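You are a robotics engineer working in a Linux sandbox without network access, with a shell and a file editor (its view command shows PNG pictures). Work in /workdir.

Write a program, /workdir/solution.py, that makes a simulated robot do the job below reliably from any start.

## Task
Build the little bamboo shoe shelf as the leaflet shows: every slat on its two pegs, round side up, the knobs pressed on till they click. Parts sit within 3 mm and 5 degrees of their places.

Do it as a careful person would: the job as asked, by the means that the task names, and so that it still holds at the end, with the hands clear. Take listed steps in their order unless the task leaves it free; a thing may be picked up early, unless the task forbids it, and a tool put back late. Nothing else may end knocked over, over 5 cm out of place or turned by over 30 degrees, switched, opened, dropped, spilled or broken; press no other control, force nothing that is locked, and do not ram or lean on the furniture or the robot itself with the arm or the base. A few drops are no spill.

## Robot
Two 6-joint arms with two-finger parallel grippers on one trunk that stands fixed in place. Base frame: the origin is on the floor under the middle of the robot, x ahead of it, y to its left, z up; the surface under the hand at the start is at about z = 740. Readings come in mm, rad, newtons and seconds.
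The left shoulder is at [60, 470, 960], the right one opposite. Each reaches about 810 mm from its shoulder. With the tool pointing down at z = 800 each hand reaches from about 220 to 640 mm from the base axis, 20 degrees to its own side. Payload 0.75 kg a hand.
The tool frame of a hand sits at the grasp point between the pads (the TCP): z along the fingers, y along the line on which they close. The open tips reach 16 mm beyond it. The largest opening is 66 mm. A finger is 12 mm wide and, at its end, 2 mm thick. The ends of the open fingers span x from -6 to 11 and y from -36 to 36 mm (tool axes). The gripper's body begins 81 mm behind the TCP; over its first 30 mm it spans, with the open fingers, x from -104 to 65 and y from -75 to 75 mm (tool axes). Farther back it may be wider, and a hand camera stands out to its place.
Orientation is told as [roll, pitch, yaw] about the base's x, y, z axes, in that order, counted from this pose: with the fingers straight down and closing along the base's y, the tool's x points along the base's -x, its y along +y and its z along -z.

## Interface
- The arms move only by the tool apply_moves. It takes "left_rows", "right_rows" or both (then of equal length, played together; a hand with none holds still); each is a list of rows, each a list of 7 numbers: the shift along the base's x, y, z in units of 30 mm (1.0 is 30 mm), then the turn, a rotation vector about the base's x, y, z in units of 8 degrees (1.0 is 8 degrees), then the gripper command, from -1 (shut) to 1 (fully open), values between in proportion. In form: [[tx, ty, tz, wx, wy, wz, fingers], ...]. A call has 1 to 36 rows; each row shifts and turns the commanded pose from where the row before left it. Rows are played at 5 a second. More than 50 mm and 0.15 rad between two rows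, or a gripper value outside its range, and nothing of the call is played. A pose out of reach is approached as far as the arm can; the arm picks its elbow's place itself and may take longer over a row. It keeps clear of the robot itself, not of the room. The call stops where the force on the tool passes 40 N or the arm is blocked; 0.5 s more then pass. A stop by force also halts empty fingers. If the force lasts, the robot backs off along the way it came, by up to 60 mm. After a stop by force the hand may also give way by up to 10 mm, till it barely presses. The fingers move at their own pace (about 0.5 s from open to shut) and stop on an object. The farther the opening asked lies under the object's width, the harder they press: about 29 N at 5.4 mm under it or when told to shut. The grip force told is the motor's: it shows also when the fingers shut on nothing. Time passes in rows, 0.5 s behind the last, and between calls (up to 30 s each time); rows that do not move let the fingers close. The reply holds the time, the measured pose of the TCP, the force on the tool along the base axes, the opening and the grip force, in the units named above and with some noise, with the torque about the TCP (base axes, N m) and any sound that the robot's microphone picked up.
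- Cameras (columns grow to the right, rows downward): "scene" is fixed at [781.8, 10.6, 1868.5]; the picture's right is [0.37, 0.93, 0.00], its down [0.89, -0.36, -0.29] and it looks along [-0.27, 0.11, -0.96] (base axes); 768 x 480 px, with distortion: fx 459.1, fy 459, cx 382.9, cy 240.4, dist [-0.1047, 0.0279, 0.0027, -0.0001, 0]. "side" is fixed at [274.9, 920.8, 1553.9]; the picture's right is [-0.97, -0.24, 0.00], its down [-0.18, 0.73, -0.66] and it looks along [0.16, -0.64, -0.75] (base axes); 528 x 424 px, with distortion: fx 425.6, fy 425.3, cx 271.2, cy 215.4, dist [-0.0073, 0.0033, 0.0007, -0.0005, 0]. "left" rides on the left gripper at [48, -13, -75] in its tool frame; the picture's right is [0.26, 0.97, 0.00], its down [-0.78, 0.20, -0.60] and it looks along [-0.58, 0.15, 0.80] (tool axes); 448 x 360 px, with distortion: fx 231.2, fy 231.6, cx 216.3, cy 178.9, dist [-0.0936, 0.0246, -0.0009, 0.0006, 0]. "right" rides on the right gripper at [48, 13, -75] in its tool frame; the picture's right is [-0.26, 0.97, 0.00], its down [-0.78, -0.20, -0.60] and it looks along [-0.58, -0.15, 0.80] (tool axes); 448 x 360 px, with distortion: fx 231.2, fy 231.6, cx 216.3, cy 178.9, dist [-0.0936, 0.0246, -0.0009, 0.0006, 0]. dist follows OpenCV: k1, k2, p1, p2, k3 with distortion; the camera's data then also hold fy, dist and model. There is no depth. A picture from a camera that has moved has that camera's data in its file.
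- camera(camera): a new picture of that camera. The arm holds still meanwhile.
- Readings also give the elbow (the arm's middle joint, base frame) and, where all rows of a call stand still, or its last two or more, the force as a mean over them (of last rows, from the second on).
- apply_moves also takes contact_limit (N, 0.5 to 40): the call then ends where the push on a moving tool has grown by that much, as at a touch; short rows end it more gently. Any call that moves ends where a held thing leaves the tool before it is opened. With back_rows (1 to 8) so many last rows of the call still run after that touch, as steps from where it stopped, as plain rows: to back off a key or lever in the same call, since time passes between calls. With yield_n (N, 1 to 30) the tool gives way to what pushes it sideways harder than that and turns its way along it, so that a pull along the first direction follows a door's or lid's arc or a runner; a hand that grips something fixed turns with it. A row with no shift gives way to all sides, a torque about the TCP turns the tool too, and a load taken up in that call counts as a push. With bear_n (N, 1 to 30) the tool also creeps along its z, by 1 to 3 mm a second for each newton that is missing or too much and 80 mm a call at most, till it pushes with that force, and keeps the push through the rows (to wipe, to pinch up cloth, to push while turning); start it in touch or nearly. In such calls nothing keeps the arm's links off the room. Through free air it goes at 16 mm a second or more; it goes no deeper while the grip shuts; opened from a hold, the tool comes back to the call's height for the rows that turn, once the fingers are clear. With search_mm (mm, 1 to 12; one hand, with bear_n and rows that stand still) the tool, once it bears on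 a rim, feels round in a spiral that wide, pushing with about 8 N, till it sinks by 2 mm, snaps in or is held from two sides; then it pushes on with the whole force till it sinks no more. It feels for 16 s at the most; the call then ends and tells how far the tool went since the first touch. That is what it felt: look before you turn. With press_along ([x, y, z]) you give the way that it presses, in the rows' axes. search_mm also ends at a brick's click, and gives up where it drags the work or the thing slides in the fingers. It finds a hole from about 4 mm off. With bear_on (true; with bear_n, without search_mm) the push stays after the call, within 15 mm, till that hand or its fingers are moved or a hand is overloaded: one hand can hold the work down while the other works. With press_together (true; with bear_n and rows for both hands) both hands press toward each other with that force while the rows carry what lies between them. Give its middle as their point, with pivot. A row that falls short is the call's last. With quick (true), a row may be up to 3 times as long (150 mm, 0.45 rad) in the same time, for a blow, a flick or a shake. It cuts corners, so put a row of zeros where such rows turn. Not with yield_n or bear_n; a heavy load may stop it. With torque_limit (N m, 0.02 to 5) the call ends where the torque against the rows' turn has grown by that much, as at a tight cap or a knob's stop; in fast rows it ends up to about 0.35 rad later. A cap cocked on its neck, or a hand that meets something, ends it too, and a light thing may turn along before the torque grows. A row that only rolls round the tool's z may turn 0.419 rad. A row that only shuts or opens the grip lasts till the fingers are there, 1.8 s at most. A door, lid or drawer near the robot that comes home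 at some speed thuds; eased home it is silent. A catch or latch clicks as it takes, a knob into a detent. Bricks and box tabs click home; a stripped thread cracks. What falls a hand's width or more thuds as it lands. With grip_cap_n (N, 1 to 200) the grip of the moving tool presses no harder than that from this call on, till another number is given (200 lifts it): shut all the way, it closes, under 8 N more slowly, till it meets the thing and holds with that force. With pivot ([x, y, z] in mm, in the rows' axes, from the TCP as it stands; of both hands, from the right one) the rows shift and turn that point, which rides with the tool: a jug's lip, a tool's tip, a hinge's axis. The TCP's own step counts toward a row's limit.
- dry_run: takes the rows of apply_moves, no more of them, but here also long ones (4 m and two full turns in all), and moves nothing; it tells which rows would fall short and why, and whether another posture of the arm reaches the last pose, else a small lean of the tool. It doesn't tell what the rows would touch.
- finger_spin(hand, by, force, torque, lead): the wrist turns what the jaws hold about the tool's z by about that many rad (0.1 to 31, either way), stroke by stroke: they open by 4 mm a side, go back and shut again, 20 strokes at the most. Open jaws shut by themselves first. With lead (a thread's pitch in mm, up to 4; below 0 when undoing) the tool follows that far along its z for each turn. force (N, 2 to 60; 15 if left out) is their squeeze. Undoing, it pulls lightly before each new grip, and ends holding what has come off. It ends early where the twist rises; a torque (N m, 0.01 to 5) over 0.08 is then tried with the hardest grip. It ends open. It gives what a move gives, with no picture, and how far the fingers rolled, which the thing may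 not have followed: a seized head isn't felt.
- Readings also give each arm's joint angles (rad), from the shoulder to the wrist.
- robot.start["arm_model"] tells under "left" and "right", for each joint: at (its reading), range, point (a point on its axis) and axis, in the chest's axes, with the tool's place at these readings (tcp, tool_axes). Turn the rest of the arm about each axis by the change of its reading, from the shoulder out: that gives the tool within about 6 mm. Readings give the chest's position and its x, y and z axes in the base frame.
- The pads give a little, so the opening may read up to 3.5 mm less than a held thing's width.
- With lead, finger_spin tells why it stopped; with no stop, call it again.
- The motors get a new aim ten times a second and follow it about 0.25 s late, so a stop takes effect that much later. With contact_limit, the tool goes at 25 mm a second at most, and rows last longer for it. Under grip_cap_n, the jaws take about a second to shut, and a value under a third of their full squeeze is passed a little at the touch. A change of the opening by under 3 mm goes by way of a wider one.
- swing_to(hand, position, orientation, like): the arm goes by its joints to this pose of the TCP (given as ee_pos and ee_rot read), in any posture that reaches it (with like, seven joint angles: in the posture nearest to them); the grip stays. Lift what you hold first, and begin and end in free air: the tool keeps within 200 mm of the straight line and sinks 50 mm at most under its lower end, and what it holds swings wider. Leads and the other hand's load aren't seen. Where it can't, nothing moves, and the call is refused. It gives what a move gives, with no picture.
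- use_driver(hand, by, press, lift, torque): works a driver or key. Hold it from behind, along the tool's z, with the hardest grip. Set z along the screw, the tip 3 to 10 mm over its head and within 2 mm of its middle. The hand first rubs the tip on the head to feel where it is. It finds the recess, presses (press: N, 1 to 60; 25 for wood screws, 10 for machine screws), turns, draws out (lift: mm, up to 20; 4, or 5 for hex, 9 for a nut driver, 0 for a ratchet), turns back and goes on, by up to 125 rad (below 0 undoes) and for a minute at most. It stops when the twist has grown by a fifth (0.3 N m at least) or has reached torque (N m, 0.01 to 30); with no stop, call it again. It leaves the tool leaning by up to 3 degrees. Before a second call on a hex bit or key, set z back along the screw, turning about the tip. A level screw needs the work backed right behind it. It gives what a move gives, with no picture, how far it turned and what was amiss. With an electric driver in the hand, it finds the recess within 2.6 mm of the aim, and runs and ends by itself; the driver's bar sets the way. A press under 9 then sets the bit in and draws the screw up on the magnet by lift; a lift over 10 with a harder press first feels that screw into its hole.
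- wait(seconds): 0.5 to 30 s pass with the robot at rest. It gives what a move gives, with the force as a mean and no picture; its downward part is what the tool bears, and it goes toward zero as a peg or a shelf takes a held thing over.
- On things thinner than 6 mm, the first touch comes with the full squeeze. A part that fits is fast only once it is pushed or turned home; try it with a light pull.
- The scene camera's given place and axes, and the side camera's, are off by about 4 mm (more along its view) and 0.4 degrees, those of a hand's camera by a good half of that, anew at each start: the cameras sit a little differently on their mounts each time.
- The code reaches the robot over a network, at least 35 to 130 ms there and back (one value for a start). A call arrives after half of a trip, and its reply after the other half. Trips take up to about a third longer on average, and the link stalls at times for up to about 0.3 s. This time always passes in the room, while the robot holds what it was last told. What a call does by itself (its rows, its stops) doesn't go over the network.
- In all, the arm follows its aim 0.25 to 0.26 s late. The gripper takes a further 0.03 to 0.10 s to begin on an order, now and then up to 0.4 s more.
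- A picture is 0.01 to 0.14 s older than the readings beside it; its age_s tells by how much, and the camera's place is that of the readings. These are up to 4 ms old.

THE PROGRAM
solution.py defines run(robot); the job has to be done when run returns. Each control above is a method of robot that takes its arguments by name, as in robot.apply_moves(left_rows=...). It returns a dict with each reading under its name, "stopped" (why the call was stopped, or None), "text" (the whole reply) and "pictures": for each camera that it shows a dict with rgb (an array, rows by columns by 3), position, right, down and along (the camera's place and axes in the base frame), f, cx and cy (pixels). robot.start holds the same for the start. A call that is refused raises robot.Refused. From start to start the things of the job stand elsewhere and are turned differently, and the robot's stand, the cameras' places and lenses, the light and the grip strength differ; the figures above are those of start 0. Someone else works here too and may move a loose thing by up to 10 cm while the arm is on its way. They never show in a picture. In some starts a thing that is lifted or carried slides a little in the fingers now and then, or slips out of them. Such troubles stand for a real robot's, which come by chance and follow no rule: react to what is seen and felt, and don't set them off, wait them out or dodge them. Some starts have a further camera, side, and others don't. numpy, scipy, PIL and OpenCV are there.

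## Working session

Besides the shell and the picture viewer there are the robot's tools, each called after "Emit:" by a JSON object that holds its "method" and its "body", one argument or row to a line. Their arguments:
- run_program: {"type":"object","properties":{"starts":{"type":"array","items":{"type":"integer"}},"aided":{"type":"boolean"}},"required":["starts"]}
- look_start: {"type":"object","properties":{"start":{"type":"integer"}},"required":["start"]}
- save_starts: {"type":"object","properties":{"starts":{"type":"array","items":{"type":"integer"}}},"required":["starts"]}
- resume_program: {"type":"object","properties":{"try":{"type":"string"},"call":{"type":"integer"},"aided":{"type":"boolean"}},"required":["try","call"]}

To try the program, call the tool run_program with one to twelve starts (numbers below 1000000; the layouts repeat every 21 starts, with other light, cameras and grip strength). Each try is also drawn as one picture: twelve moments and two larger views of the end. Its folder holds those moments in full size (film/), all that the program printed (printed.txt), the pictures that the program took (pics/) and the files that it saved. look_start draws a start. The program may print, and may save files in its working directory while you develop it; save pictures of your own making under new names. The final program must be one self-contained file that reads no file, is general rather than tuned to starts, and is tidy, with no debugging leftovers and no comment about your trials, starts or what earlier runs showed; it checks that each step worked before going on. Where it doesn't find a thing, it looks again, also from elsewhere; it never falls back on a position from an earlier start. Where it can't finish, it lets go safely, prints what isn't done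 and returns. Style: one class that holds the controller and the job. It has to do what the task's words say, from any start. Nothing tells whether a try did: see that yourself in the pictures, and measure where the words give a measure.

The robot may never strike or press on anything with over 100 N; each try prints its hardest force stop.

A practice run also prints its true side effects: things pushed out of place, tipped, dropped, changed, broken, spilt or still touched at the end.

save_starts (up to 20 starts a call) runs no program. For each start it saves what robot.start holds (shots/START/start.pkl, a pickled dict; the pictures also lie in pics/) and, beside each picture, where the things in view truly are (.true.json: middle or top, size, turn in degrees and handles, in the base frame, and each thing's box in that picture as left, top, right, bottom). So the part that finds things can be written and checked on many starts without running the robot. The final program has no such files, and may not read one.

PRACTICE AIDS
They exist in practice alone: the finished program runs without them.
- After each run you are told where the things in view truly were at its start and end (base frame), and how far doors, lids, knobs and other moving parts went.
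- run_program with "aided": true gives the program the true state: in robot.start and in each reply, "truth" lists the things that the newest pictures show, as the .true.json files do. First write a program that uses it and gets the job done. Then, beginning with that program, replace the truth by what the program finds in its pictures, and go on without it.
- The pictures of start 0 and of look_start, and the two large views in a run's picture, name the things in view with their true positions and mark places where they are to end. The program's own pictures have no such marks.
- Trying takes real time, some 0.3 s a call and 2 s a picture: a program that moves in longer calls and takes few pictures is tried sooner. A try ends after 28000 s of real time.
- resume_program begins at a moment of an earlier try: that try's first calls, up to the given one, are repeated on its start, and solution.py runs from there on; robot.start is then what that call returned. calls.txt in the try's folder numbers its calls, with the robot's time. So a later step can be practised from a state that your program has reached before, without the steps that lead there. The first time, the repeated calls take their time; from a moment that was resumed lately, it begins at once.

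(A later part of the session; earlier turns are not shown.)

```bash
cd /workdir && cat src/a_geometry.py
```

```text
"""Builds the little bamboo shoe shelf with two soft arms.

The arms' readings are too rough for pegs and holes, so every picture is compared, edge by edge,
with models of the parts. One Kalman filter keeps the poses of the parts, the mounts of the cameras
and the errors of the arms. Lengths are in mm, angles in rad, poses are 4 x 4 matrices.
"""
from itertools import product
from types import SimpleNamespace as Record

import cv2
import numpy as np
from numpy.linalg import inv, norm, solve
from scipy.ndimage import gaussian_filter1d
from scipy.optimize import linear_sum_assignment
from scipy.spatial import ConvexHull
from scipy.spatial.transform import Rotation

X, Y, Z = range(3)
DEG = np.pi / 180
TABLE_Z = 740.0

# A part's origin is the middle of its underside. Slats run along x, rails along y, posts along z.
RAIL_X, HOLE_Y, PEG_PITCH = 68.0, 145.0, 50.0
FRAME_TOP, RAIL_TOP, SLAT_TOP, PEG_LENGTH = 35.8, 19.8, 8.4, 10.3
POST_FOOT, POST_SHOULDER, POST_LENGTH = 18.0, 128.0, 163.5
HOLDER_PITCH, HOLDER_TOP = 56.0, 25.0
WIDTH = {"slat": 23.4, "rail": 26.5, "post": 23.1, "knob": 22.5}
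MARKS = {"slat": [(-RAIL_X, 0, 0), (RAIL_X, 0, 0)], "rail": [(0, -HOLE_Y, 0), (0, HOLE_Y, 0)],
         "post": [(0, 0, 0)], "knob": [(0, 0, 0)]}

UPPER_ARM, ELBOW_OFFSET, FOREARM, HAND_LENGTH = 300.0, 59.5, 300.0, 199.7
STRAIGHT_ELBOW = np.arctan2(ELBOW_OFFSET, UPPER_ARM)
JOINT_LOW = np.array([-2.9, -1.4, STRAIGHT_ELBOW + 0.33, -2.9, 0.08, -2.98])
JOINT_HIGH = np.array([2.9, 1.19, 2.9, 2.9, 2.13, 2.98])
JOINT_SLACK = np.array([0.06, 0.01, 0.06, 0.06, 0.05, 0.05])
FRICTION = np.array([3.3, 21, 6, 3, 4, 5]) / 1000
RUN_UP = np.array([4, 14, 9, 7, 7, 7]) / 1000
FULL_OPENING = 66.0


# ---------------------------------------------------------------- poses

def shift(x=0.0, y=0.0, z=0.0):
    """Translation; like most helpers here it also takes arrays and then gives a stack of poses."""
    pose = np.zeros(np.broadcast(x, y, z).shape + (4, 4)) + np.eye(4)
    pose[..., X, 3], pose[..., Y, 3], pose[..., Z, 3] = x, y, z
    return pose


def turn(axis, angle):
    pose = shift(np.zeros(np.shape(angle)))
    i, j = (axis + 1) % 3, (axis + 2) % 3
    pose[..., i, i] = pose[..., j, j] = np.cos(angle)
    pose[..., j, i], pose[..., i, j] = np.sin(angle), -np.sin(angle)
    return pose


def flat(x, y, yaw, z=TABLE_Z):
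    return shift(x, y, z) @ turn(Z, yaw)


def heading(pose):
    return np.arctan2(pose[1, 0] - pose[0, 1], pose[0, 0] + pose[1, 1])


def apply(pose, points):
    return np.asarray(points, float) @ np.swapaxes(pose[..., :3, :3], -1, -2) + pose[..., None, :3, 3]


def nudge(pose, step):
    """Shifts a pose by step[:3] and turns it about its own origin by the rotation vector step[3:]."""
    step = np.asarray(step, float)
    result = shift(*(pose[:3, 3] + step[..., :3]).T)
    result[..., :3, :3] = Rotation.from_rotvec(step[..., 3:]).as_matrix() @ pose[:3, :3]
    return result


def gap(goal, pose):
    """The step that nudges pose onto goal."""
    return np.r_[goal[:3, 3] - pose[:3, 3], Rotation.from_matrix(goal[:3, :3] @ pose[:3, :3].T).as_rotvec()]


def to_twist(point, axes=np.eye(3)):
    """Maps a small step, taken at a point in the given axes, to a twist about the base's origin."""
    return np.block([[axes, np.cross(point, axes.T).T], [np.zeros((3, 3)), axes]])


def unit(vectors):
    return vectors / norm(vectors, axis=-1, keepdims=True)


# ---------------------------------------------------------------- arm

def links(angles):
    """Frames of the six joints and of the tool, seen from the shoulder."""
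    offsets = [shift(), shift(), shift(ELBOW_OFFSET, 0, UPPER_ARM), shift(z=FOREARM), shift(), shift()]
    frames = [shift()]
    for offset, axis, angle in zip(offsets, (Z, Y, Y, Z, Y, Z), np.moveaxis(angles, -1, 0)):
        frames.append(frames[-1] @ offset @ turn(axis, angle))
    return frames[1:] + [frames[-1] @ shift(z=HAND_LENGTH)]


def joint_angles(tool):
    """Angles, elbow up, that give this tool pose as seen from the shoulder."""
    x, y, z = np.moveaxis(tool[..., :3, 3] - HAND_LENGTH * tool[..., :3, 2], -1, 0)
    upper = np.hypot(UPPER_ARM, ELBOW_OFFSET)
    bend = np.arccos(np.clip((x * x + y * y + z * z - upper ** 2 - FOREARM ** 2) / (2 * upper * FOREARM), -1, 1))
    waist = np.arctan2(y, x)
    lean = np.arctan2(np.hypot(x, y), z) - np.arctan2(FOREARM * np.sin(bend), upper + FOREARM * np.cos(bend))
    wrist = turn(Y, -lean - bend) @ turn(Z, -waist) @ tool
    return np.stack([waist, lean - STRAIGHT_ELBOW, bend + STRAIGHT_ELBOW,
                     np.arctan2(wrist[..., 1, 2], wrist[..., 0, 2]), np.arccos(np.clip(wrist[..., 2, 2], -1, 1)),
                     np.arctan2(wrist[..., 2, 1], -wrist[..., 2, 0])], -1)


def joint_axes(frames):
    return [frame[..., :3, axis] for frame, axis in zip(frames, (Z, Y, Y, Z, Y, Z))]


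def gravity_torques(angles):
    """Rough torques (N m) that the arm's own weight puts on its joints."""
    frames = links(angles)
    places, axes = np.stack([frame[..., :3, 3] for frame in frames[:6]], -2), np.stack(joint_axes(frames), -2)
    centres = np.stack([places[..., 1:3, :].mean(-2), places[..., 2:4, :].mean(-2), places[..., 4, :],
                        apply(frames[6], [[-10, 0, -85]])[..., 0, :]], -2)
    borne = 0.00981 * np.array([0.8, 0.8, 0.6, 0.55]) * (np.arange(6)[:, None] <= [1, 2, 4, 5])
    levers = borne @ centres - borne.sum(1)[:, None] * places
    return axes[..., Y] * levers[..., X] - axes[..., X] * levers[..., Y]


def hand_balls(side, opening):
    """Balls (x, y, z, radius, margin wanted) that cover a hand, in its tool frame."""
    finger = [(x, y, z, radius, 1) for xs, y, z, radius in (
        ((0, 8), 1, 15.5, 1), ((-1.5, 8.5), 2.6, 9, 2.2), ((-3, 8.5), 4.5, 2, 3.5), ((-4.5, 9), 6.5, -7, 4.5),
        ((-7, 10.5), 9, -19, 6), ((-12, 13), 13, -34, 9), ((-15, 18), 14, -56, 12)) for x in xs]
    balls = [(x, way * (y + opening / 2), z, radius, margin) for x, y, z, radius, margin in finger for way in (-1, 1)]
    balls += [(x, y, -91, 20, 5) for x in (-12, 12) for y in (-60, -30, 0, 30, 60)]
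    balls += [(-82, 0, -103, 30, 5), (-50, 0, -100, 22, 5), (53, -13 * side, -82, 20, 5), (35, -13 * side, -98, 18, 5)]
    return np.array(balls + [(0, 0, z, 42, 8) for z in (-135, -168, -200)], float)


def ball_gaps(centres, radii, boxes):
    """Distance of each ball from the nearest of the boxes (pose, half size), up to 40."""
    points = np.ascontiguousarray(centres.reshape(-1, 3).T, np.float32)
    nearest = np.full(points.shape[1], 1000, np.float32)
    low, high = points.min(1) - 40 - radii.max(), points.max(1) + 40 + radii.max()
    for pose, half in boxes:
        extent = np.abs(pose[:3, :3]) @ half
        if (pose[:3, 3] + extent > low).all() and (pose[:3, 3] - extent < high).all():
            back = inv(pose).astype(np.float32)
            beyond = np.abs(back[:3, :3] @ points + back[:3, 3:]) - half.astype(np.float32)[:, None]
            outside = np.sqrt(np.square(np.maximum(beyond, 0)).sum(0))
            nearest = np.minimum(nearest, outside + np.minimum(beyond.max(0), 0))
    return np.minimum(nearest.reshape(centres.shape[:-1]) - radii, 40)


# ---------------------------------------------------------------- ways to hold the parts

PAD = np.array([3.8, 0, 12.0])
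FINGER_END = 16.5
BACK_OFF = 55.0
RELAY_COST = 8.0


def grasp_table(kind):
    """Tool poses in the part's frame, as approached and as held once the jaws have squared the part up.

    A tilt turns the tool about its closing line; a skew or lean turns that line, for parts at the edge of reach.
    """
    options = {
        "slat": [*product(range(-60, 61, 15), (-36, -24, -12, 0, 12, 24, 33, 40), [0], [0]),
                 *product(range(-60, 61, 30), (-36, 24, 33, 40), (-44, -32, -20, 20, 32, 44), [0])],
        "rail": [*product(range(-75, 76, 15), (-36, -24, -12, 0, 12, 24, 33, 40), [0], [0]),
                 *product(range(-75, 76, 25), (-36, 24, 33, 40), [0], (-18, -12, -6, 6, 12, 18))],
        "post": [*product([112], (-74, -66, -56, -46, 0, 10, 19), [0], [0]), *product([95], (0, 12, 24), [0], [0]),
                 *product([78], (12, 24, 32), [0], [0])],
        "knob": [*product([10], (-36, -24, -12, 0, 12, 24, 32, 38), [0], [0]),
                 *product([16], (-58, -50, -42, 44, 47), [0], [0]), *product([19], (49, 51, 53, 55), [0], [0])],
    }[kind]
    offset, tilt, skew, lean = (np.array(options) * [1, DEG, DEG, DEG]).T
    opening = (WIDTH[kind] + 12 * np.abs(np.sin(skew))) / np.cos(skew) + 11
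    down = turn(Y, np.pi - tilt)
    if kind in ("post", "knob"):
        held = approach = shift(z=offset) @ down @ shift(*-PAD)
        cost = np.square(tilt / 0.5) if kind == "knob" else np.square(tilt / 0.7) + (112 - offset) / 40
    else:
        spot = turn(Z, np.pi / 2 * (kind == "rail")) @ shift(offset, 0, 1.2 + 2 * (kind == "rail") + 5 * abs(np.sin(tilt)))
        tip = down @ shift(-PAD[X], 0, -FINGER_END)
        held = spot @ tip
        approach = spot @ shift(z=opening / 2 * np.abs(np.sin(lean))) @ turn(Z, skew) @ turn(X, lean) @ tip
        cost = np.square(tilt / 0.45) + np.square((offset + 30 * (kind == "slat")) / 45)
        cost += 3 * ((skew != 0) | (lean != 0)) + np.square(skew / 0.4) + np.square(lean / 0.15)
    spins = turn(Z, np.arange(0, 360, {"post": 15, "knob": 7.5}.get(kind, 180)) * DEG)
    # Seen at a low angle, a rail hides its posts.
    blind = np.square(np.maximum(tilt - 0.2, 0) / 0.13) * (kind == "rail")
    return Record(approach=approach, held=held, opening=opening, cost=cost, blind=blind, skew=skew, lean=lean, spins=spins)


def rests(kind):
    """The ways in which a dropped part may lie, with its middle over the origin."""
    if kind == "post":
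        return turn(Z, [0, np.pi]) @ shift(-72, 0, 11.85) @ turn(Y, np.pi / 2)
    if kind == "knob":
        return [shift(), *turn(Z, np.arange(0, 360, 30) * DEG) @ shift(-12, 0, 11.73) @ turn(Y, np.pi / 2)]
    return [shift()]


# ---------------------------------------------------------------- models of the parts

TABLE, DARK, LIGHT, PEG, HOLE, POST, KNOB, BLOCK, FINGER, LINE = range(10)
COLOURS = np.array([(128, 128, 128), (125, 62, 27), (200, 142, 60), (167, 130, 77), (32, 20, 12),
                    (150, 88, 32), (62, 38, 30), (170, 132, 82), (34, 34, 34), (32, 20, 12)], float)


def contrast(inner, outer):
    """Channel weights that best tell two colours apart under changing light; zeros if they look alike."""
    spread = sum(colour[:, :, None] * colour[:, None] for colour in (inner, outer)) / 16 + 64 * np.eye(3) + 64
    weights = solve(spread, (inner - outer)[..., None])[..., 0]
    strength = (weights * (inner - outer)).sum(1, keepdims=True)
    return weights * (strength > 3) / np.maximum(strength, 3)


def lathe(profile, x=0.0, y=0.0, z=0.0, sides=16):
    stretch = 2 / (1 + np.cos(np.pi / sides))
    return np.array([(x + stretch * radius * np.cos(angle), y + stretch * radius * np.sin(angle), z + height)
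                     for radius, height in profile for angle in np.arange(sides) * 2 * np.pi / sides])


def beam(profile, half_length, axis, across=0.0, z=0.0):
    points = np.array([(end * half_length, across + side * width, z + height)
                       for width, height in profile for side in (-1, 1) for end in (-1, 1)])
    return points if axis == X else points[:, [1, 0, 2]]


def rail_solids(x=0.0, z=0.0):
    profile = [(12.6, 0), (13.23, 0.64), (13.23, 13.5), (12.3, 16.2), (10.6, 17.3), (2, 19.6)]
    holes = [(lathe([(6.4, 19.5), (6.4, 19.7)], x, end * HOLE_Y, z, 20), HOLE) for end in (-1, 1)]
    pegs = [(lathe([(2.82, 18.8), (2.82, 28.1), (2.0, 30.05)], x, k * PEG_PITCH, z, 12), PEG) for k in range(-2, 3)]
    return [(beam(profile, 161.5, Y, x, z), DARK)] + holes + pegs


def finger_solids(way):
    blade = [(x, y, 16) for x in (-1.1, 8.7) for y in (0, 1.8)]
    blade += [(x, y, -38) for x in (-19.4, 20.5) for y in (4.7, 21.8)]
    root = [(x, y, z) for x, z in ((22, -34), (30, -45), (30, -58), (24, -90), (-27, -90), (-27, -50), (-21, -34))
            for y in (4, 25)]
    return [(np.array(blade) * [1, way, 1], FINGER), (np.array(root, float) * [1, way, 1], None)]


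def box_balls(centre, half):
    """Balls (x, y, z, radius, margin wanted) in a row along a box."""
    radius, way = np.median(half), np.eye(3)[half.argmax()]
    length = half.max() - radius
    return [(*(centre + way * at), radius, 2) for at in np.linspace(-length, length, 2 + int(length / 9))]


def model(solids, boxes=()):
    """A shape made of convex solids (corners, material), with points along all edges that may show.

    A solid without material only hides things; light bamboo has dark ends. The boxes (centre, half size) are what the hands avoid.
    """
    shape = Record(solids=[], boxes=np.array(boxes, float).reshape(-1, 2, 3))
    samples = []
    for number, (corners, material) in enumerate(solids):
        hull = ConvexHull(corners)
        centre = (corners.min(0) + corners.max(0)) / 2
        shape.solids.append(Record(planes=np.unique(hull.equations.round(4), axis=0), corners=corners,
                                   centre=centre, radius=norm(corners - centre, axis=1).max(),
                                   material=FINGER if material is None else material))
        normals, girth = hull.equations[:, :3], np.median(np.ptp(corners, axis=0))
        for face, corner in product(range(len(normals)), range(3)):
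            other = hull.neighbors[face, corner]
            start, end = corners[np.delete(hull.simplices[face], corner)]
            length = norm(end - start)
            if material is not None and other > face and length > 0.5 and normals[face] @ normals[other] < 0.99999:
                count = max(1, round(length / 1.5))
                sides = [DARK if material == LIGHT and abs(normals[k, X]) > 0.99 else material for k in (face, other)]
                samples += [np.r_[start + (k + 0.5) / count * (end - start), (end - start) / length,
                                  normals[face], normals[other], number, *sides, girth] for k in range(count)]
    shape.samples, shape.balls = np.array(samples), np.array([ball for box in shape.boxes for ball in box_balls(*box)])
    return shape


def models():
    cross_bar = [(14, 0), (14.6, 0.64), (14.6, 11.2), (12.7, 13.2), (9.3, 14.1)]
    slat = [(11.7, 0), (11.7, 5.03), (10.05, 6.8), (7, 7.7), (2, 8.37)]
    post = [(lathe([(11.85, POST_FOOT), (11.85, 126.2)], sides=24), POST),
            (lathe([(10.9, 127.6), (10.9, 127.7)], sides=24), KNOB),
            (lathe([(12.15, 87.05), (12.15, 87.15)], sides=24), LINE),
            (lathe([(5.44, 128.3), (5.44, 160.25), (3.6, POST_LENGTH)]), PEG),
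            (lathe([(3.76, 0), (5.33, 3.8), (5.33, POST_FOOT + 1)]), PEG)]
    return {
        "frame": model(rail_solids(-RAIL_X, 15.7) + rail_solids(RAIL_X, 15.7)
                       + [(beam(cross_bar, 93.7, X, end * HOLE_Y), DARK) for end in (-1, 1)],
                       [box for way in (-1, 1) for box in (((way * RAIL_X, 0, 18), (13.5, 162, 18)),
                                                           ((way * RAIL_X, 0, 41), (3, 103, 5)),
                                                           ((0, way * HOLE_Y, 8), (94, 15, 8)))]),
        "rail": model(rail_solids(), [((0, 0, 10), (13.3, 162, 10)), ((0, 0, 25), (3, 103, 5))]),
        "slat": model([(beam(slat, 84.8, X), LIGHT)]
                      + [(lathe([(3.33, 8.2), (3.33, 8.5)], end * RAIL_X), HOLE) for end in (-1, 1)],
                      [((0, 0, 4.2), (85, 11.7, 4.2))]),
        "post": model(post, [((0, 0, 72), (11.5, 11.5, 54)), ((0, 0, 82), (5.4, 5.4, 82))]),
        "knob": model([(lathe([(11.73, 0), (11.73, 19.5), (7.05, 26)], sides=24), KNOB)],
                      [((0, 0, 13), (11.4, 11.4, 13))]),
        "holder": model([(beam([(33.7, 0), (33.7, HOLDER_TOP)], 111, Y), BLOCK)], [((0, 0, 12.5), (34, 111, 12.5))]),
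        "finger-": model(finger_solids(-1)),
        "finger+": model(finger_solids(1)),
    }
```

```bash
cd /workdir && cat src/g_job.py
```

```text
    # ------------------------------------------------------------ picking and placing

    def calibrate(self, arm):
        """Looks at the frame from a few postures, which shows most of the arm's errors."""
        toward = self.pose(self.frame)[:2, 3] - arm.shoulder[:2, 3]
        for swing, *posture in ((0, 400, 1010, 0, 0), (25, 370, 990, -15, -15), (5, 470, 990, 45, 0), (0, 480, 990, -30, 20)):
            self.look_out(arm, np.arctan2(toward[Y], toward[X]) + arm.side * swing * DEG, *posture)
        self.park(arm)

    def sight(self, arm, part):
        """Looks at a part with the hand's camera and tells whether it lies as thought; if it isn't there, it is lost."""
        before = self.pose(part)
        spread = doubt(8, up=0.2, roll=0.002, yaw=0.12) if self.on_table(part, before) else ASTRAY
        view = self.look(arm.name, [(part, spread)])
        there = self.confirmed(view, part)
        if part.kind in ("knob", "post") and not (part.seat or part.sighted) and (part.setbacks or not there):
            there = self.try_rests(view, part, before)
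        if not there:
            if not part.sighted:
                self.phantoms.append((part.kind, before))
            self.lose(part)
            raise Trouble(f"a {part.kind} isn't where it was")
        part.sighted = True
        return self.pose(part)[:3, Z] @ before[:3, Z] > 0.9

    def try_rests(self, view, part, pose):
        """From afar it doesn't show which way a round part has toppled: tries all ways in a close picture."""
        spot = pose @ inv(min(rests(part.kind), key=lambda rest: abs(rest[Z, Z] - pose[Z, Z])))
        self.lose(part)
        return self.try_poses(view, part, [pose, *spot @ rests(part.kind)], doubt(3, up=1, roll=0.02, yaw=0.15)) > 0

    def pick(self, move):
        arm, part, table = move.arm, move.part, self.grasps[move.part.kind]

        def tool(back):
            return self.pose(part) @ move.spin @ table.approach[move.grasp] @ shift(z=-back)

        self.park(self.arms[arm.side > 0])
        arm.asked, near = table.opening[move.grasp], {"slat": 16, "rail": 26, "post": 30, "knob": 28}[part.kind]
        self.travel(arm, self.angles_for(arm, tool(BACK_OFF)))
        if not self.sight(arm, part):
            return
        self.straight_to(arm, tool(near + 4))
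        self.sight(arm, part)
        seat = None if part.seat or part.kind == "knob" else self.seat_under(part)
        if seat:
            self.put_in_seat(part, seat)
            self.straight_to(arm, self.tool(arm) @ shift(z=near - BACK_OFF))
            return
        if self.miss(arm, tool(near + 4), [PAD]) > 1.5:
            self.ease_to(arm, tool(near), [PAD], 1.5, 3)
        for _ in range(3):
            self.straight_to(arm, tool(0), 5)
            error = apply(self.tool(arm), [PAD])[0] - apply(tool(0), [PAD])[0]
            if norm(error[:2]) < 2 and -2 < error[Z] < 1:
                break
        arm.picked_at, arm.aim, self.heard = self.tool(arm), None, ""
        self.set_opening(arm, 0)
        if not WIDTH[part.kind] - 6 < arm.opening < table.opening[move.grasp] - 3:
            raise Trouble(f"the fingers missed a {part.kind}")
        self.take_load(arm, part, rough=table.skew[move.grasp] or table.lean[move.grasp])
        self.straight_to(arm, shift(z=self.lift_height(part.kind)) @ self.tool(arm), 6)
        self.check_load(arm)

    def take_load(self, arm, part, rough):
        """Notes a part as held, squared up between the pads."""
        pose = inv(self.tool(arm)) @ self.pose(part)
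        if part.kind in ("post", "knob"):
            twist = np.cross(pose[:3, Z], unit(pose[:3, Z] * [1, 0, 1]))
        else:
            across = pose[:3, Y if part.kind == "slat" else X]
            twist = np.cross(across, [0, np.sign(across[Y]), 0])
            twist *= np.arcsin(norm(twist)) / max(norm(twist), 1e-9)
        pose = nudge(shift(*PAD), [0, 0, 0, *twist]) @ shift(*-PAD) @ pose
        pose[Y, 3] = 0
        base = part.seat and part.seat.base
        if base is self.holder:
            part.seat.place = shift(*(inv(self.pose(base)) @ self.pose(part))[:3, 3])
        self.unseat(part)
        if base:
            self.loosen(base, JOSTLE)
        part.arm, arm.load, part.moves = arm, part, part.moves + 1
        self.set_pose(part, pose, doubt())
        self.loosen(part, doubt(2, roll=0.08) if rough else doubt(0.8, 0.5, roll=0.015, pitch=0.025))

    @staticmethod
    def grips(arm):
        return bool(arm.load) and arm.opening > WIDTH[arm.load.kind] - 8

    def check_load(self, arm, seat=None):
        """Makes sure that the load is still held and the seat still there, and finds how the load sits."""
        part = arm.load
        if not self.grips(arm):
            raise Trouble(f"a {part.kind} has slipped out")
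        self.loosen(part, doubt(0.3, 0.15, roll=0.003, pitch=0.006))
        view = self.look(arm.name, [(part, IN_HAND[part.kind])] + ([(seat.base, ON_TABLE)] if seat else []))
        if not self.confirmed(view, part, 0.35):
            raise Trouble(f"the held {part.kind} can't be made out")
        base = seat and view.support.get(seat.base.number)
        if base and base.points > 40 and base.share < 0.35:
            raise Trouble(f"the {seat.base.kind} isn't where it was")

    def let_go(self, arm, opening):
        self.set_opening(arm, opening)
        self.straight_to(arm, self.tool(arm) @ shift(z=-BACK_OFF))

    def target(self, arm, plan, height):
        """The tool pose that holds the load so high over its place."""
        goal = self.seat_pose(plan.place.seat) if plan.place.seat else plan.place.pose
        return shift(z=height) @ goal @ plan.spin @ inv(self.own_pose(arm.load))

    def load_errors(self, arm, plan):
        """Where the load's holes, or its foot, are from their places."""
        marks = apply(self.own_pose(arm.load), MARKS[arm.load.kind])
        return apply(self.tool(arm), marks) - apply(self.target(arm, plan, 0), marks)

    def line_up(self, arm, plan, height, offset):
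        for _ in range(3):
            marks = apply(self.own_pose(arm.load), MARKS[arm.load.kind])
            self.ease_to(arm, offset @ self.target(arm, plan, height), marks, 0.9, 4)
            self.check_load(arm, plan.place.seat)
            if self.miss(arm, offset @ self.target(arm, plan, height), marks) < 1.3:
                break

    def clicked(self):
        return self.heard.rfind("snap") > self.heard.rfind("pop")

    def lower(self, arm, plan, heights, offset=np.eye(4)):
        """Takes the load down by stages till it is held up, presses a knob on till it clicks, then eases off."""
        lead, self.heard = joint_angles(inv(arm.shoulder) @ arm.command) - arm.angles, ""
        for height in heights:
            self.straight_to(arm, offset @ self.target(arm, plan, height), 3)
            if self.load_errors(arm, plan)[:, Z].mean() > height + 4.2:
                break
        for _ in range(6 if arm.load.kind == "knob" and plan.place.seat else 0):
            height = self.load_errors(arm, plan)[0, Z]
            if not self.clicked() and -5 < height < 9:
                self.straight_to(arm, offset @ self.target(arm, plan, height - 4), 3)
        self.report(arm, plan)
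        self.play(arm, [arm.shoulder @ links(arm.angles + lead)[-1]], rest=1)

    def insert(self, arm, plan):
        """Lowers the load onto its pegs or into its hole; where it is held up, lifts it and aims anew."""
        part, seat = arm.load, plan.place.seat
        depth = self.seat_depth(part.kind)
        self.straight_to(arm, self.target(arm, plan, depth + 12))
        self.check_load(arm, seat)
        for attempt in range(8):
            offset = shift(*0.35 * max(attempt - 1, 0) * np.array([np.cos(2.4 * attempt), np.sin(2.4 * attempt)]))
            self.line_up(arm, plan, depth + 4, offset)
            self.lower(arm, plan, np.linspace(depth - 5, -1, 2 + int(depth // 18)), offset)
            self.loosen(seat.base, JOSTLE)
            self.sway(seat)
            if part.kind == "knob" and self.clicked():
                return
            self.loosen(part, doubt(0.4, 0.2, roll=SWING[part.kind] / 3, pitch=SWING[part.kind]))
            self.cov[arm.wander, arm.wander] += np.diag(np.square(doubt(1.5, roll=0.005)))
            self.check_load(arm, seat)
            heights = self.load_errors(arm, plan)[:, Z]
            if self.clicked() if part.kind == "knob" else heights.max() < depth / 2 - 1.5:
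                return
            self.straight_to(arm, shift(z=depth + 9 - heights.min()) @ self.tool(arm), 4)
            self.sway(seat)
            self.check_load(arm, seat)
        raise Trouble(f"a {part.kind} won't go into its place")

    def put(self, arm, plan):
        part, seat, arm.aim = arm.load, plan.place.seat, plan.place
        self.travel(arm, self.angles_for(arm, self.target(arm, plan, self.lift_height(part.kind) + 5)))
        self.check_load(arm, seat)
        if seat:
            self.insert(arm, plan)
        else:
            self.straight_to(arm, self.target(arm, plan, 8))
            self.lower(arm, plan, (0, -1.5))
        self.release(arm, plan.place)

    def release(self, arm, place):
        part, seat, pose = arm.load, place.seat, self.pose(arm.load)
        self.set_opening(arm, WIDTH[part.kind] + 11)
        part.arm = arm.load = None
        if seat:
            self.put_in_seat(part, seat)
            self.sway(seat)
        else:
            self.set_pose(part, flat(*pose[:2, 3], heading(pose), place.pose[Z, 3]), ON_TABLE * [0.4, 0.4, 1, 1, 1, 0.6])
        self.straight_to(arm, self.tool(arm) @ shift(z=-BACK_OFF))
        if seat and part.kind == "knob":
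            home = self.clicked()
        else:
            self.sight(arm, part)
            home = not seat or self.seat_error(part, seat) < 5
        if not home:
            self.unseat(part)
            raise Trouble(f"a {part.kind} hasn't gone home")

    def seat_error(self, part, seat):
        marks, wanted = apply(self.pose(part), MARKS[part.kind]), apply(self.seat_pose(seat), MARKS[part.kind])
        return min(norm(marks[::way] - wanted, axis=1).max() for way in (1, -1))

    def seat_under(self, part):
        """The free seat, if any, in which a stray part turns out to be home."""
        return next((seat for seat in self.due_step()
                     if seat.kind == part.kind and not seat.part and self.seat_error(part, seat) < 2.5), None)

    def report(self, arm, plan):
        pass

    # ------------------------------------------------------------ the job

    def due_step(self):
        """The seats of the leaflet's first step that isn't complete."""
        return next((seats for seats in self.steps if not all(seat.part for seat in seats)), None)

    def spare_parts(self):
        """Parts that wait for a seat; a post in a hole that isn't due yet may still be moved on."""
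        holes = self.steps[1] + self.holder_seats
        waiting = holes[[bool(seat.part) for seat in holes].index(False):]
        return [part for part in self.parts[2:] if not part.lost and not part.arm
                and (not part.seat or any(part.seat is seat for seat in waiting))]

    def best_move(self, parts, **options):
        """The cheapest move among parts of one kind, by way of stopovers where going straight is awkward."""
        moves = [Record(cost=np.inf)]
        for relay in (False, True) if parts else ():
            for part in parts:
                moves.append(self.plan_move(part, self.onward_costs(part, relay, **options)))
                if moves[-1].cost < (np.inf if relay else 1.5):
                    break
            best = min(moves, key=lambda move: move.cost)
            if best.cost < (np.inf if relay else 11):
                return best
        return None

    def move_aside(self, part):
        """A move to a stopover from which the part can be fetched when the last of its kind is due."""
        last = max(step for step, seats in enumerate(self.steps) if seats[0].kind == part.kind)
        return self.best_move([part], coming=self.built_before(last), detour=np.inf)

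    def clear_way(self, part):
        """A move that takes away a loose part which keeps the hands from this one."""
        for other in self.spare_parts() if np.isinf(self.pick_costs(part).min()) else ():
            if other is not part and not other.seat and norm(self.pose(other)[:2, 3] - self.pose(part)[:2, 3]) < 300:
                other.lost = True
                helps = np.isfinite(self.pick_costs(part).min())
                other.lost = False
                if helps:
                    self.keep_clear.append((self.pose(part), np.array([120, 120, 10])))
                    move = self.move_aside(other)
                    if move:
                        return move
        return None

    def prepare(self, spare):
        """A move that lays a part ready which couldn't go straight to its seat once the posts stand."""
        for kind in ("slat", "knob", "rail"):
            for pair in self.share_out([part for part in spare if part.kind == kind]):
                if pair.extra >= RELAY_COST and pair.part.moves < 2 + pair.part.setbacks:
                    move = self.move_aside(pair.part) or self.clear_way(pair.part)
                    if move and (not move.part.moves or move.cost < pair.now + pair.extra + 3):
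                        return move
        return None

    def next_move(self, step):
        """Strays go first, then the parts that are best used in this step."""
        spare = sorted(self.spare_parts(), key=lambda part: part.setbacks)
        due = [part for part in spare if part.kind == step[0].kind]
        pairs = [] if step is self.steps[1] else self.share_out(due)
        strays = [part for part in spare if not part.seat and not self.on_table(part, self.pose(part))]
        move = self.best_move([part for part in strays if part.kind == step[0].kind])
        move = move or next(filter(None, (self.move_aside(part) for part in strays if not part.sighted)), None)
        if not move and step is self.steps[1] and not any(seat.part for seat in step):
            move = self.prepare(spare)
        if not move and step is self.steps[0]:
            move = self.best_move([pair.part for pair in pairs if not pair.seat.anchors])
        if not move and step is self.steps[2]:
            move = self.best_move([max(due, key=lambda part: self.pick_costs(part, self.built_before(3)).min())] if due else [])
        move = move or self.best_move(due) or next(filter(None, map(self.clear_way, due)), None)
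        if not move:
            raise Trouble(f"no {step[0].kind} can be brought to its place")
        return move

    def bring(self, arm, onward=None):
        """Puts the load into a seat or, if that isn't due or keeps failing, somewhere to wait."""
        part = arm.load
        plan = onward and self.plan_put(arm, onward)
        if not plan or plan.cost > 25:
            detour = np.inf if part.kind != self.due_step()[0].kind else 50 * (part.setbacks % 3 == 2)
            plan = self.plan_put(arm, self.onward_costs(part, True, detour=detour))
        if not np.isfinite(plan.cost):
            raise Trouble(f"the {part.kind} sits badly in the fingers")
        self.put(arm, plan)

    def give_back(self, arm):
        """Sets the load down by touch where it was taken."""
        above = shift(z=self.lift_height(arm.load.kind) + 20) @ arm.picked_at
        try:
            self.travel(arm, self.angles_for(arm, above))
            drop = np.linspace(0, arm.picked_at[Z, 3] - self.tool(arm)[Z, 3], 20)
            self.play(arm, shift(z=drop) @ arm.command, contact_limit=8)
        except Trouble as trouble:
            print("Setting down:", trouble)
        self.forget_load(arm)

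    def forget_load(self, arm):
        part, arm.load = arm.load, None
        part.home, part.arm, self.mean[part.slot] = self.pose(part), None, 0
        self.lose(part)
        self.let_go(arm, WIDTH[part.kind] + 14)

    def recover(self):
        """Gets the hands clear, finds all parts anew, and goes on with a load that is still held."""
        for arm in self.arms:
            if arm.load and not self.grips(arm):
                self.forget_load(arm)
            elif arm.load and arm.load.kind == "knob" and arm.aim and self.clicked():
                self.release(arm, arm.aim)
            elif arm.load and arm.load.setbacks % 4 == 0:
                self.straight_to(arm, shift(z=self.lift_height(arm.load.kind)) @ self.tool(arm), 5)
                self.give_back(arm)
            elif arm.load and not arm.parked:
                self.straight_to(arm, shift(z=self.lift_height(arm.load.kind)) @ self.tool(arm), 5)
            elif not arm.parked:
                self.let_go(arm, max(arm.asked, arm.opening + 11) if arm.asked == 0 else arm.asked)
        self.survey()
        for arm in self.arms:
            if arm.load:
                self.bring(arm)

    def assemble(self):
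        """Works through the leaflet, checking the whole table after each step and after each setback."""
        upset, setbacks = False, 0
        while setbacks < 24 and sum(part.moves for part in self.parts) < 80:
            try:
                if upset:
                    self.recover()
                upset, step = False, self.due_step()
                if not step:
                    return
                move = self.next_move(step)
                self.current = move.part
                self.pick(move)
                if move.arm.load:
                    self.bring(move.arm, move.onward)
                    self.phantoms = []
                if step is not self.due_step():
                    self.survey()
            except (Trouble, self.robot.Refused) as trouble:
                self.note(trouble)
                upset, setbacks = True, setbacks + 1
                self.current.setbacks += 1

    def note(self, trouble):
        pass

    def build(self):
        self.survey(thorough=False)
        if self.frame.lost or self.holder.lost:
            self.survey()
        if self.frame.lost or self.holder.lost:
            raise Trouble("the frame or the holder of the posts isn't found")
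        for arm in self.arms:
            self.calibrate(arm)
        if self.missing():
            self.survey()
        side = np.sign(self.pose(self.holder)[Y, 3] - self.pose(self.frame)[Y, 3])
        self.steps[1].sort(key=lambda seat: (side * seat.place[Y, 3], -seat.place[X, 3]))
        self.assemble()

    def finish(self):
        """Sets down what is still held, gets both hands clear and tells what isn't done."""
        for arm, action in product(self.arms, (self.give_back, self.park)):
            try:
                if arm.load or action == self.park:
                    action(arm)
            except (Trouble, self.robot.Refused) as trouble:
                print("Getting clear:", trouble)
        for name, seats in zip(("lower slats", "posts", "top rails", "knobs", "upper slats"), self.steps):
            missing = sum(not seat.part for seat in seats)
            if missing:
                print(f"Not done: {missing} of the {len(seats)} {name}.")
```

```bash
cd /workdir && cat src/e_survey.py src/d_motion.py
```

```text
    # ------------------------------------------------------------ finding things

    def survey(self, thorough=True):
        """With both arms out of the way, checks all parts from above and looks for those that are gone."""
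        for arm in self.arms:
            self.park(arm)
        view = self.look("scene")
        self.leaflets = leaflet_boxes(view, self.pose(view.camera))
        for part in self.parts:
            support = view.support.get(part.number)
            if not part.arm and not part.seat and support and support.share < 0.45:
                self.lose(part)
        self.find_lost(view)
        self.cov = self.fit(view, self.visible_bodies(view), self.mean)[0]
        self.map_room(view)
        if thorough and self.missing():
            self.look_around()

    def missing(self, kind=None):
        return [part for part in self.parts if part.lost and not part.seat and kind in (None, part.kind)]

    def look_around(self):
        """Looks for lost parts from the side and with the cameras of empty hands."""
        if "side" in self.cameras:
            self.find_lost(self.look("side"))
        for arm in self.arms:
            for azimuth, radius in ((-50, 360), (-25, 400), (5, 400), (-15, 250)):
                if self.missing() and not arm.load:
                    self.find_lost(self.look_out(arm, arm.side * azimuth * DEG, radius, 1010, 0, -15))
            self.park(arm)

    def look_out(self, arm, azimuth, radius, height, yaw, tilt):
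        """Looks down at the table from a place given about the arm's shoulder; yaw and tilt are in degrees."""
        spot = arm.shoulder[:2, 3] + radius * np.array([np.cos(azimuth), np.sin(azimuth)])
        tool = flat(*spot, azimuth + arm.side * yaw * DEG, height) @ turn(Y, np.pi - tilt * DEG)
        self.travel(arm, self.angles_for(arm, tool))
        return self.look(arm.name)

    def find_lost(self, view):
        """Tries the lost parts flat on the table, then in or just over the free seats, then on top of others."""
        for kind in PATTERNS:
            for spot in self.spots(view, kind, on_top=False):
                if self.missing(kind):
                    self.try_poses(view, self.missing(kind)[0], spot @ rests(kind)[:2 if kind == "post" else 1])
        for seat in self.seats:
            if self.missing(seat.kind) and not (seat.part or seat.base.lost) and all(on.part for on, _ in seat.anchors):
                part = self.missing(seat.kind)[0]
                if self.try_poses(view, part, [self.seat_pose(seat)], ASTRAY * 0.6) and seat.base is self.holder:
                    self.put_in_seat(part, seat)
        for kind in WIDTH:
            for spot in self.spots(view, kind, on_top=True):
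                if self.missing(kind):
                    self.try_poses(view, self.missing(kind)[0], self.perches(view, kind, spot), ASTRAY)

    def spots(self, view, kind, on_top):
        """Poses on the table where the picture resembles a missing part, and known parts don't account for it."""
        if not self.missing(kind):
            return []
        colour, height, rectangles, yaws = PATTERNS[kind]
        camera = self.pose(view.camera)
        pixels = map_pixels(view, camera, height)
        image = sample(view.image, pixels)
        plan = alike = likeness(image, colour) * inside(view.picture, pixels)
        for other, (other_colour, *_) in PATTERNS.items():
            known = [(body.shape, self.pose(body)) for body in self.parts if body.kind == other and not body.lost]
            explained = np.minimum(likeness(image, other_colour) / np.maximum(alike, 0.01), 1) if on_top else 1
            plan = plan * (1 - sample(covered(view, camera, known), pixels) * explained)
        score, best_yaws = match(plan, rectangles, yaws)
        return peaks(score * self.bare_table() * (1 - self.lookalikes), best_yaws, 4 * len(self.missing(kind)) + 8, 0.25)

    def perches(self, view, kind, spot):
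        """Poses along the line of sight to a spot in which a part would come to rest on the table or on others."""
        sight = self.pose(view.camera)[:3, 3] - spot[:3, 3]
        pitches = np.array(sorted(np.arange(-10, 11) * 0.06, key=abs)) * (kind != "knob")
        raised = shift(*np.outer(sight / sight[Z], np.arange(0, 190, 3))) @ spot
        poses = raised[:, None] @ turn(X if kind == "rail" else Y, pitches)
        corners = self.models[kind].samples[:, :3]
        points = apply(poses @ rests(kind)[0], corners[::1 + len(corners) // 80])
        clear = np.minimum(ball_gaps(points, np.zeros(1), self.obstacles()), points[..., Z] - TABLE_Z).min(2) > -2
        borne = np.flatnonzero(np.diff(clear.any(1), prepend=False) & clear.any(1))
        return [poses[k, clear[k].argmax()] @ rest for k in borne for rest in rests(kind)[:2 if kind == "post" else 1]]

    def bare_table(self):
        """Mask of the map without what lies behind the leaflets' lower edges."""
        points = np.dstack([MAP_X, MAP_Y, 0 * MAP_X + TABLE_Z + 16])
        hidden = [(local[..., X] > -half[X]) & (np.abs(local[..., Y]) < half[Y])
                  for local, half in ((apply(inv(pose), points), half) for pose, half in self.leaflets)]
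        return ~np.any(hidden + [MAP_X < 0], axis=0)

    def plausible(self, part, pose):
        """Whether a part could be there: not inside another, nor where a close look has shown none."""
        others = [other for other in self.parts if not other.lost and not other.arm]
        if any(kind == part.kind and norm(gap(pose, phantom) * doubt(1, roll=30)) < 12 for kind, phantom in self.phantoms):
            return False
        return not self.on_table(part, pose) or self.room_around(part, pose, others) > -9

    def try_poses(self, view, part, poses, spread=ON_TABLE):
        """Fits a lost part to the picture from each of these poses, and keeps the best fit if it is a good one."""
        mean, family, best = self.mean, self.family(part), Record(score=0, poses=[])
        spread = spread * (2 if part is self.holder else 1)
        for pose in [pose for pose in poses if self.plausible(part, pose)]:
            self.mean = mean.copy()
            self.set_family(part, [pose] + [pose @ member.seat.place for member in family[1:]], spread)
            prior = self.mean
            self.seek(view, family)
            support = self.fit(view, family, prior)[1]
            if part.number in support and self.agreement(family, support) > 0.55 and support[part.number].score > best.score:
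                best = Record(score=support[part.number].score, poses=[self.pose(member) for member in family])
            self.lose(part)
        self.mean = mean
        if best.poses:
            self.set_family(part, best.poses, spread)
        return best.score

    def set_family(self, part, poses, spread):
        self.set_pose(part, poses[0], spread)
        for member, pose in zip(self.family(part)[1:], poses[1:]):
            self.put_in_seat(member, member.seat, pose)

    def map_room(self, view):
        """Notes how far each spot is from things that are no parts of the shelf, and which of them look like parts."""
        camera = self.pose(view.camera)
        pixels = map_pixels(view, camera, 10)
        image = sample(view.image, pixels)
        taken = covered(view, camera, [(part.shape, self.pose(part)) for part in self.parts if not part.lost])
        taken = sample(cv2.dilate(taken, np.ones((7, 7), np.uint8)), pixels) > 0.5
        grey = (np.ptp(image, axis=2) < 0.16 * image.max(2)) & (image.max(2) > 72) & (image.min(2) < 165)
        free = cv2.morphologyEx((grey | taken).astype(np.uint8), cv2.MORPH_CLOSE, np.ones((3, 3), np.uint8))
        self.clutter = CELL * cv2.distanceTransform(free * self.bare_table().astype(np.uint8), cv2.DIST_L2, 5)
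        if not np.ndim(self.lookalikes) and not any(part.lost for part in self.parts):
            wooden = np.max([likeness(image, colour) for colour, *_ in PATTERNS.values()], axis=0) * (1 - free)
            self.lookalikes = cv2.blur(wooden, (13, 13)) > 0.15
        fronts = [apply(self.pose(part), part.shape.balls[:, :3])[:, X].min()
                  for part in self.parts if not part.lost and not part.arm]
        self.table_front = min(fronts + [self.table_front or 400])

    # ------------------------------------------------------------ moving

    @staticmethod
    def read_tool(reply, name):
        roll, pitch, yaw = reply[name + "_ee_rot"]
        return shift(*reply[name + "_ee_pos"]) @ turn(Z, yaw) @ turn(Y, pitch) @ turn(X, roll) @ turn(Y, np.pi)

    def note_tool(self, arm, reading):
        """Takes in a new reading; the part of the arm's error that no model explains drifts with the way gone."""
        way = gap(reading, arm.shoulder @ links(arm.angles)[-1])
        kept = np.exp(-norm(way[:3]) / 200 - norm(way[3:]))
        self.mean[arm.wander] *= kept
        self.cov[arm.wander] *= kept
        self.cov[:, arm.wander] *= kept
        self.cov[arm.wander, arm.wander] += (1 - kept ** 2) * np.diag(np.square(ARM_WANDER))
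        arm.angles = joint_angles(inv(arm.shoulder) @ reading)

    def play(self, arm, commands, rest=2, **options):
        """Commands these tool poses, one a row, then rests; raises Trouble if the call is cut short."""
        commands, arm.parked = list(commands) + [commands[-1]] * rest, False
        for first in range(0, len(commands), 36):
            rows = []
            for command in commands[first:first + 36]:
                step, arm.command = gap(command, arm.command), command
                rows.append([*step[:3] / 30, *step[3:] / (8 * DEG), 2 * arm.asked / FULL_OPENING - 1])
            reply = self.robot.apply_moves(**{arm.name + "_rows": np.array(rows).tolist()}, **options)
            reading, arm.opening = self.read_tool(reply, arm.name), reply[arm.name + "_opening"]
            self.heard += reply.get("heard", "")
            for finger, way in zip(arm.fingers, (-1, 1)):
                finger.home = shift(y=way * arm.opening / 2)
            cut_short = reply["stopped"] or next((key for key in reply if "out of reach" in key), None)
            if cut_short:
                arm.command, arm.way = reading, np.zeros(6)
            self.note_tool(arm, reading)
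            if cut_short:
                raise Trouble(f"the {arm.name} arm stopped: {cut_short}")
        return reply

    def follow(self, arm, waypoints, pace=28.0):
        """Moves through joint readings, at so many mm a row, with each joint's aim set ahead by its friction."""
        path, last = [joint_angles(inv(arm.shoulder) @ arm.command)], arm.angles
        for waypoint in waypoints:
            moving = np.abs(waypoint - last) > 0.4 * np.minimum(FRICTION, 0.004)
            way = np.where(moving, np.sign(waypoint - last), arm.way)
            path += self.between(path[-1], path[-1] + (way - arm.way) * FRICTION, 15)
            path += self.between(path[-1], path[-1] + moving * (waypoint - last), pace)
            arm.way, last = way, np.where(moving, waypoint, last)
        return self.play(arm, arm.shoulder @ links(np.array(path[1:] or path))[-1], rest=1)

    @staticmethod
    def between(start, end, pace):
        """Joint angles after start up to end, close enough together to be rows."""
        if np.abs(end - start).max() < 1e-5:
            return []
        tools = links(np.linspace(start, end, 11))[-1]
        steps = np.array([gap(b, a) for a, b in zip(tools, tools[1:])])
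        count = 10 * max(norm(steps[:, :3], axis=1).max() / pace, norm(steps[:, 3:], axis=1).max() / 0.125)
        return list(np.linspace(start, end, int(count) + 2)[1:])

    def straight_to(self, arm, tool, pace=10.0):
        """Moves the tool along a straight line to a pose nearby."""
        now = self.tool(arm)
        step = gap(tool, now)
        pieces = 1 + int(norm(step[:3]) // 45)
        waypoints = self.angles_for(arm, nudge(now, np.outer(np.arange(1, pieces + 1) / pieces, step)))
        return self.follow(arm, np.clip(waypoints, JOINT_LOW - JOINT_SLACK, JOINT_HIGH + JOINT_SLACK), pace)

    @staticmethod
    def within_reach(arm, angles):
        if (np.minimum(angles - JOINT_LOW, JOINT_HIGH - angles) < -JOINT_SLACK).any():
            raise Trouble(f"the {arm.name} arm can't reach")
        return angles

    def miss(self, arm, tool, points):
        """How far these points of the tool frame are from where they belong; height counts less."""
        error = apply(tool, points) - apply(self.tool(arm), points)
        return max(norm(error[:, :2], axis=1).max(), 0.35 * np.abs(error[:, Z]).max())

    def ease_to(self, arm, tool, points, tolerance, tries):
        """Comes down to a pose till it is within tolerance; the same run-up each time makes friction repeat."""
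        aim = goal = self.within_reach(arm, self.angles_for(arm, tool))
        way = np.where(self.angles_for(arm, shift(z=-5) @ tool) >= goal, 1, -1)
        for attempt in range(tries):
            self.follow(arm, [aim - way * RUN_UP, aim], 3)
            if self.miss(arm, tool, points) < tolerance:
                break
            aim = goal + (attempt + 1) / (attempt + 4) * (arm.angles - goal)

    def set_opening(self, arm, opening):
        arm.asked = opening
        return self.play(arm, [arm.command], rest=3)

    def park(self, arm):
        """Swings the arm out to its own side, clear of the work and of the view from above."""
        if not arm.parked:
            self.travel(arm, np.array([1.35 * arm.side, -0.3, 1.75, 0, 1.69, 0]))
            arm.parked = True
```

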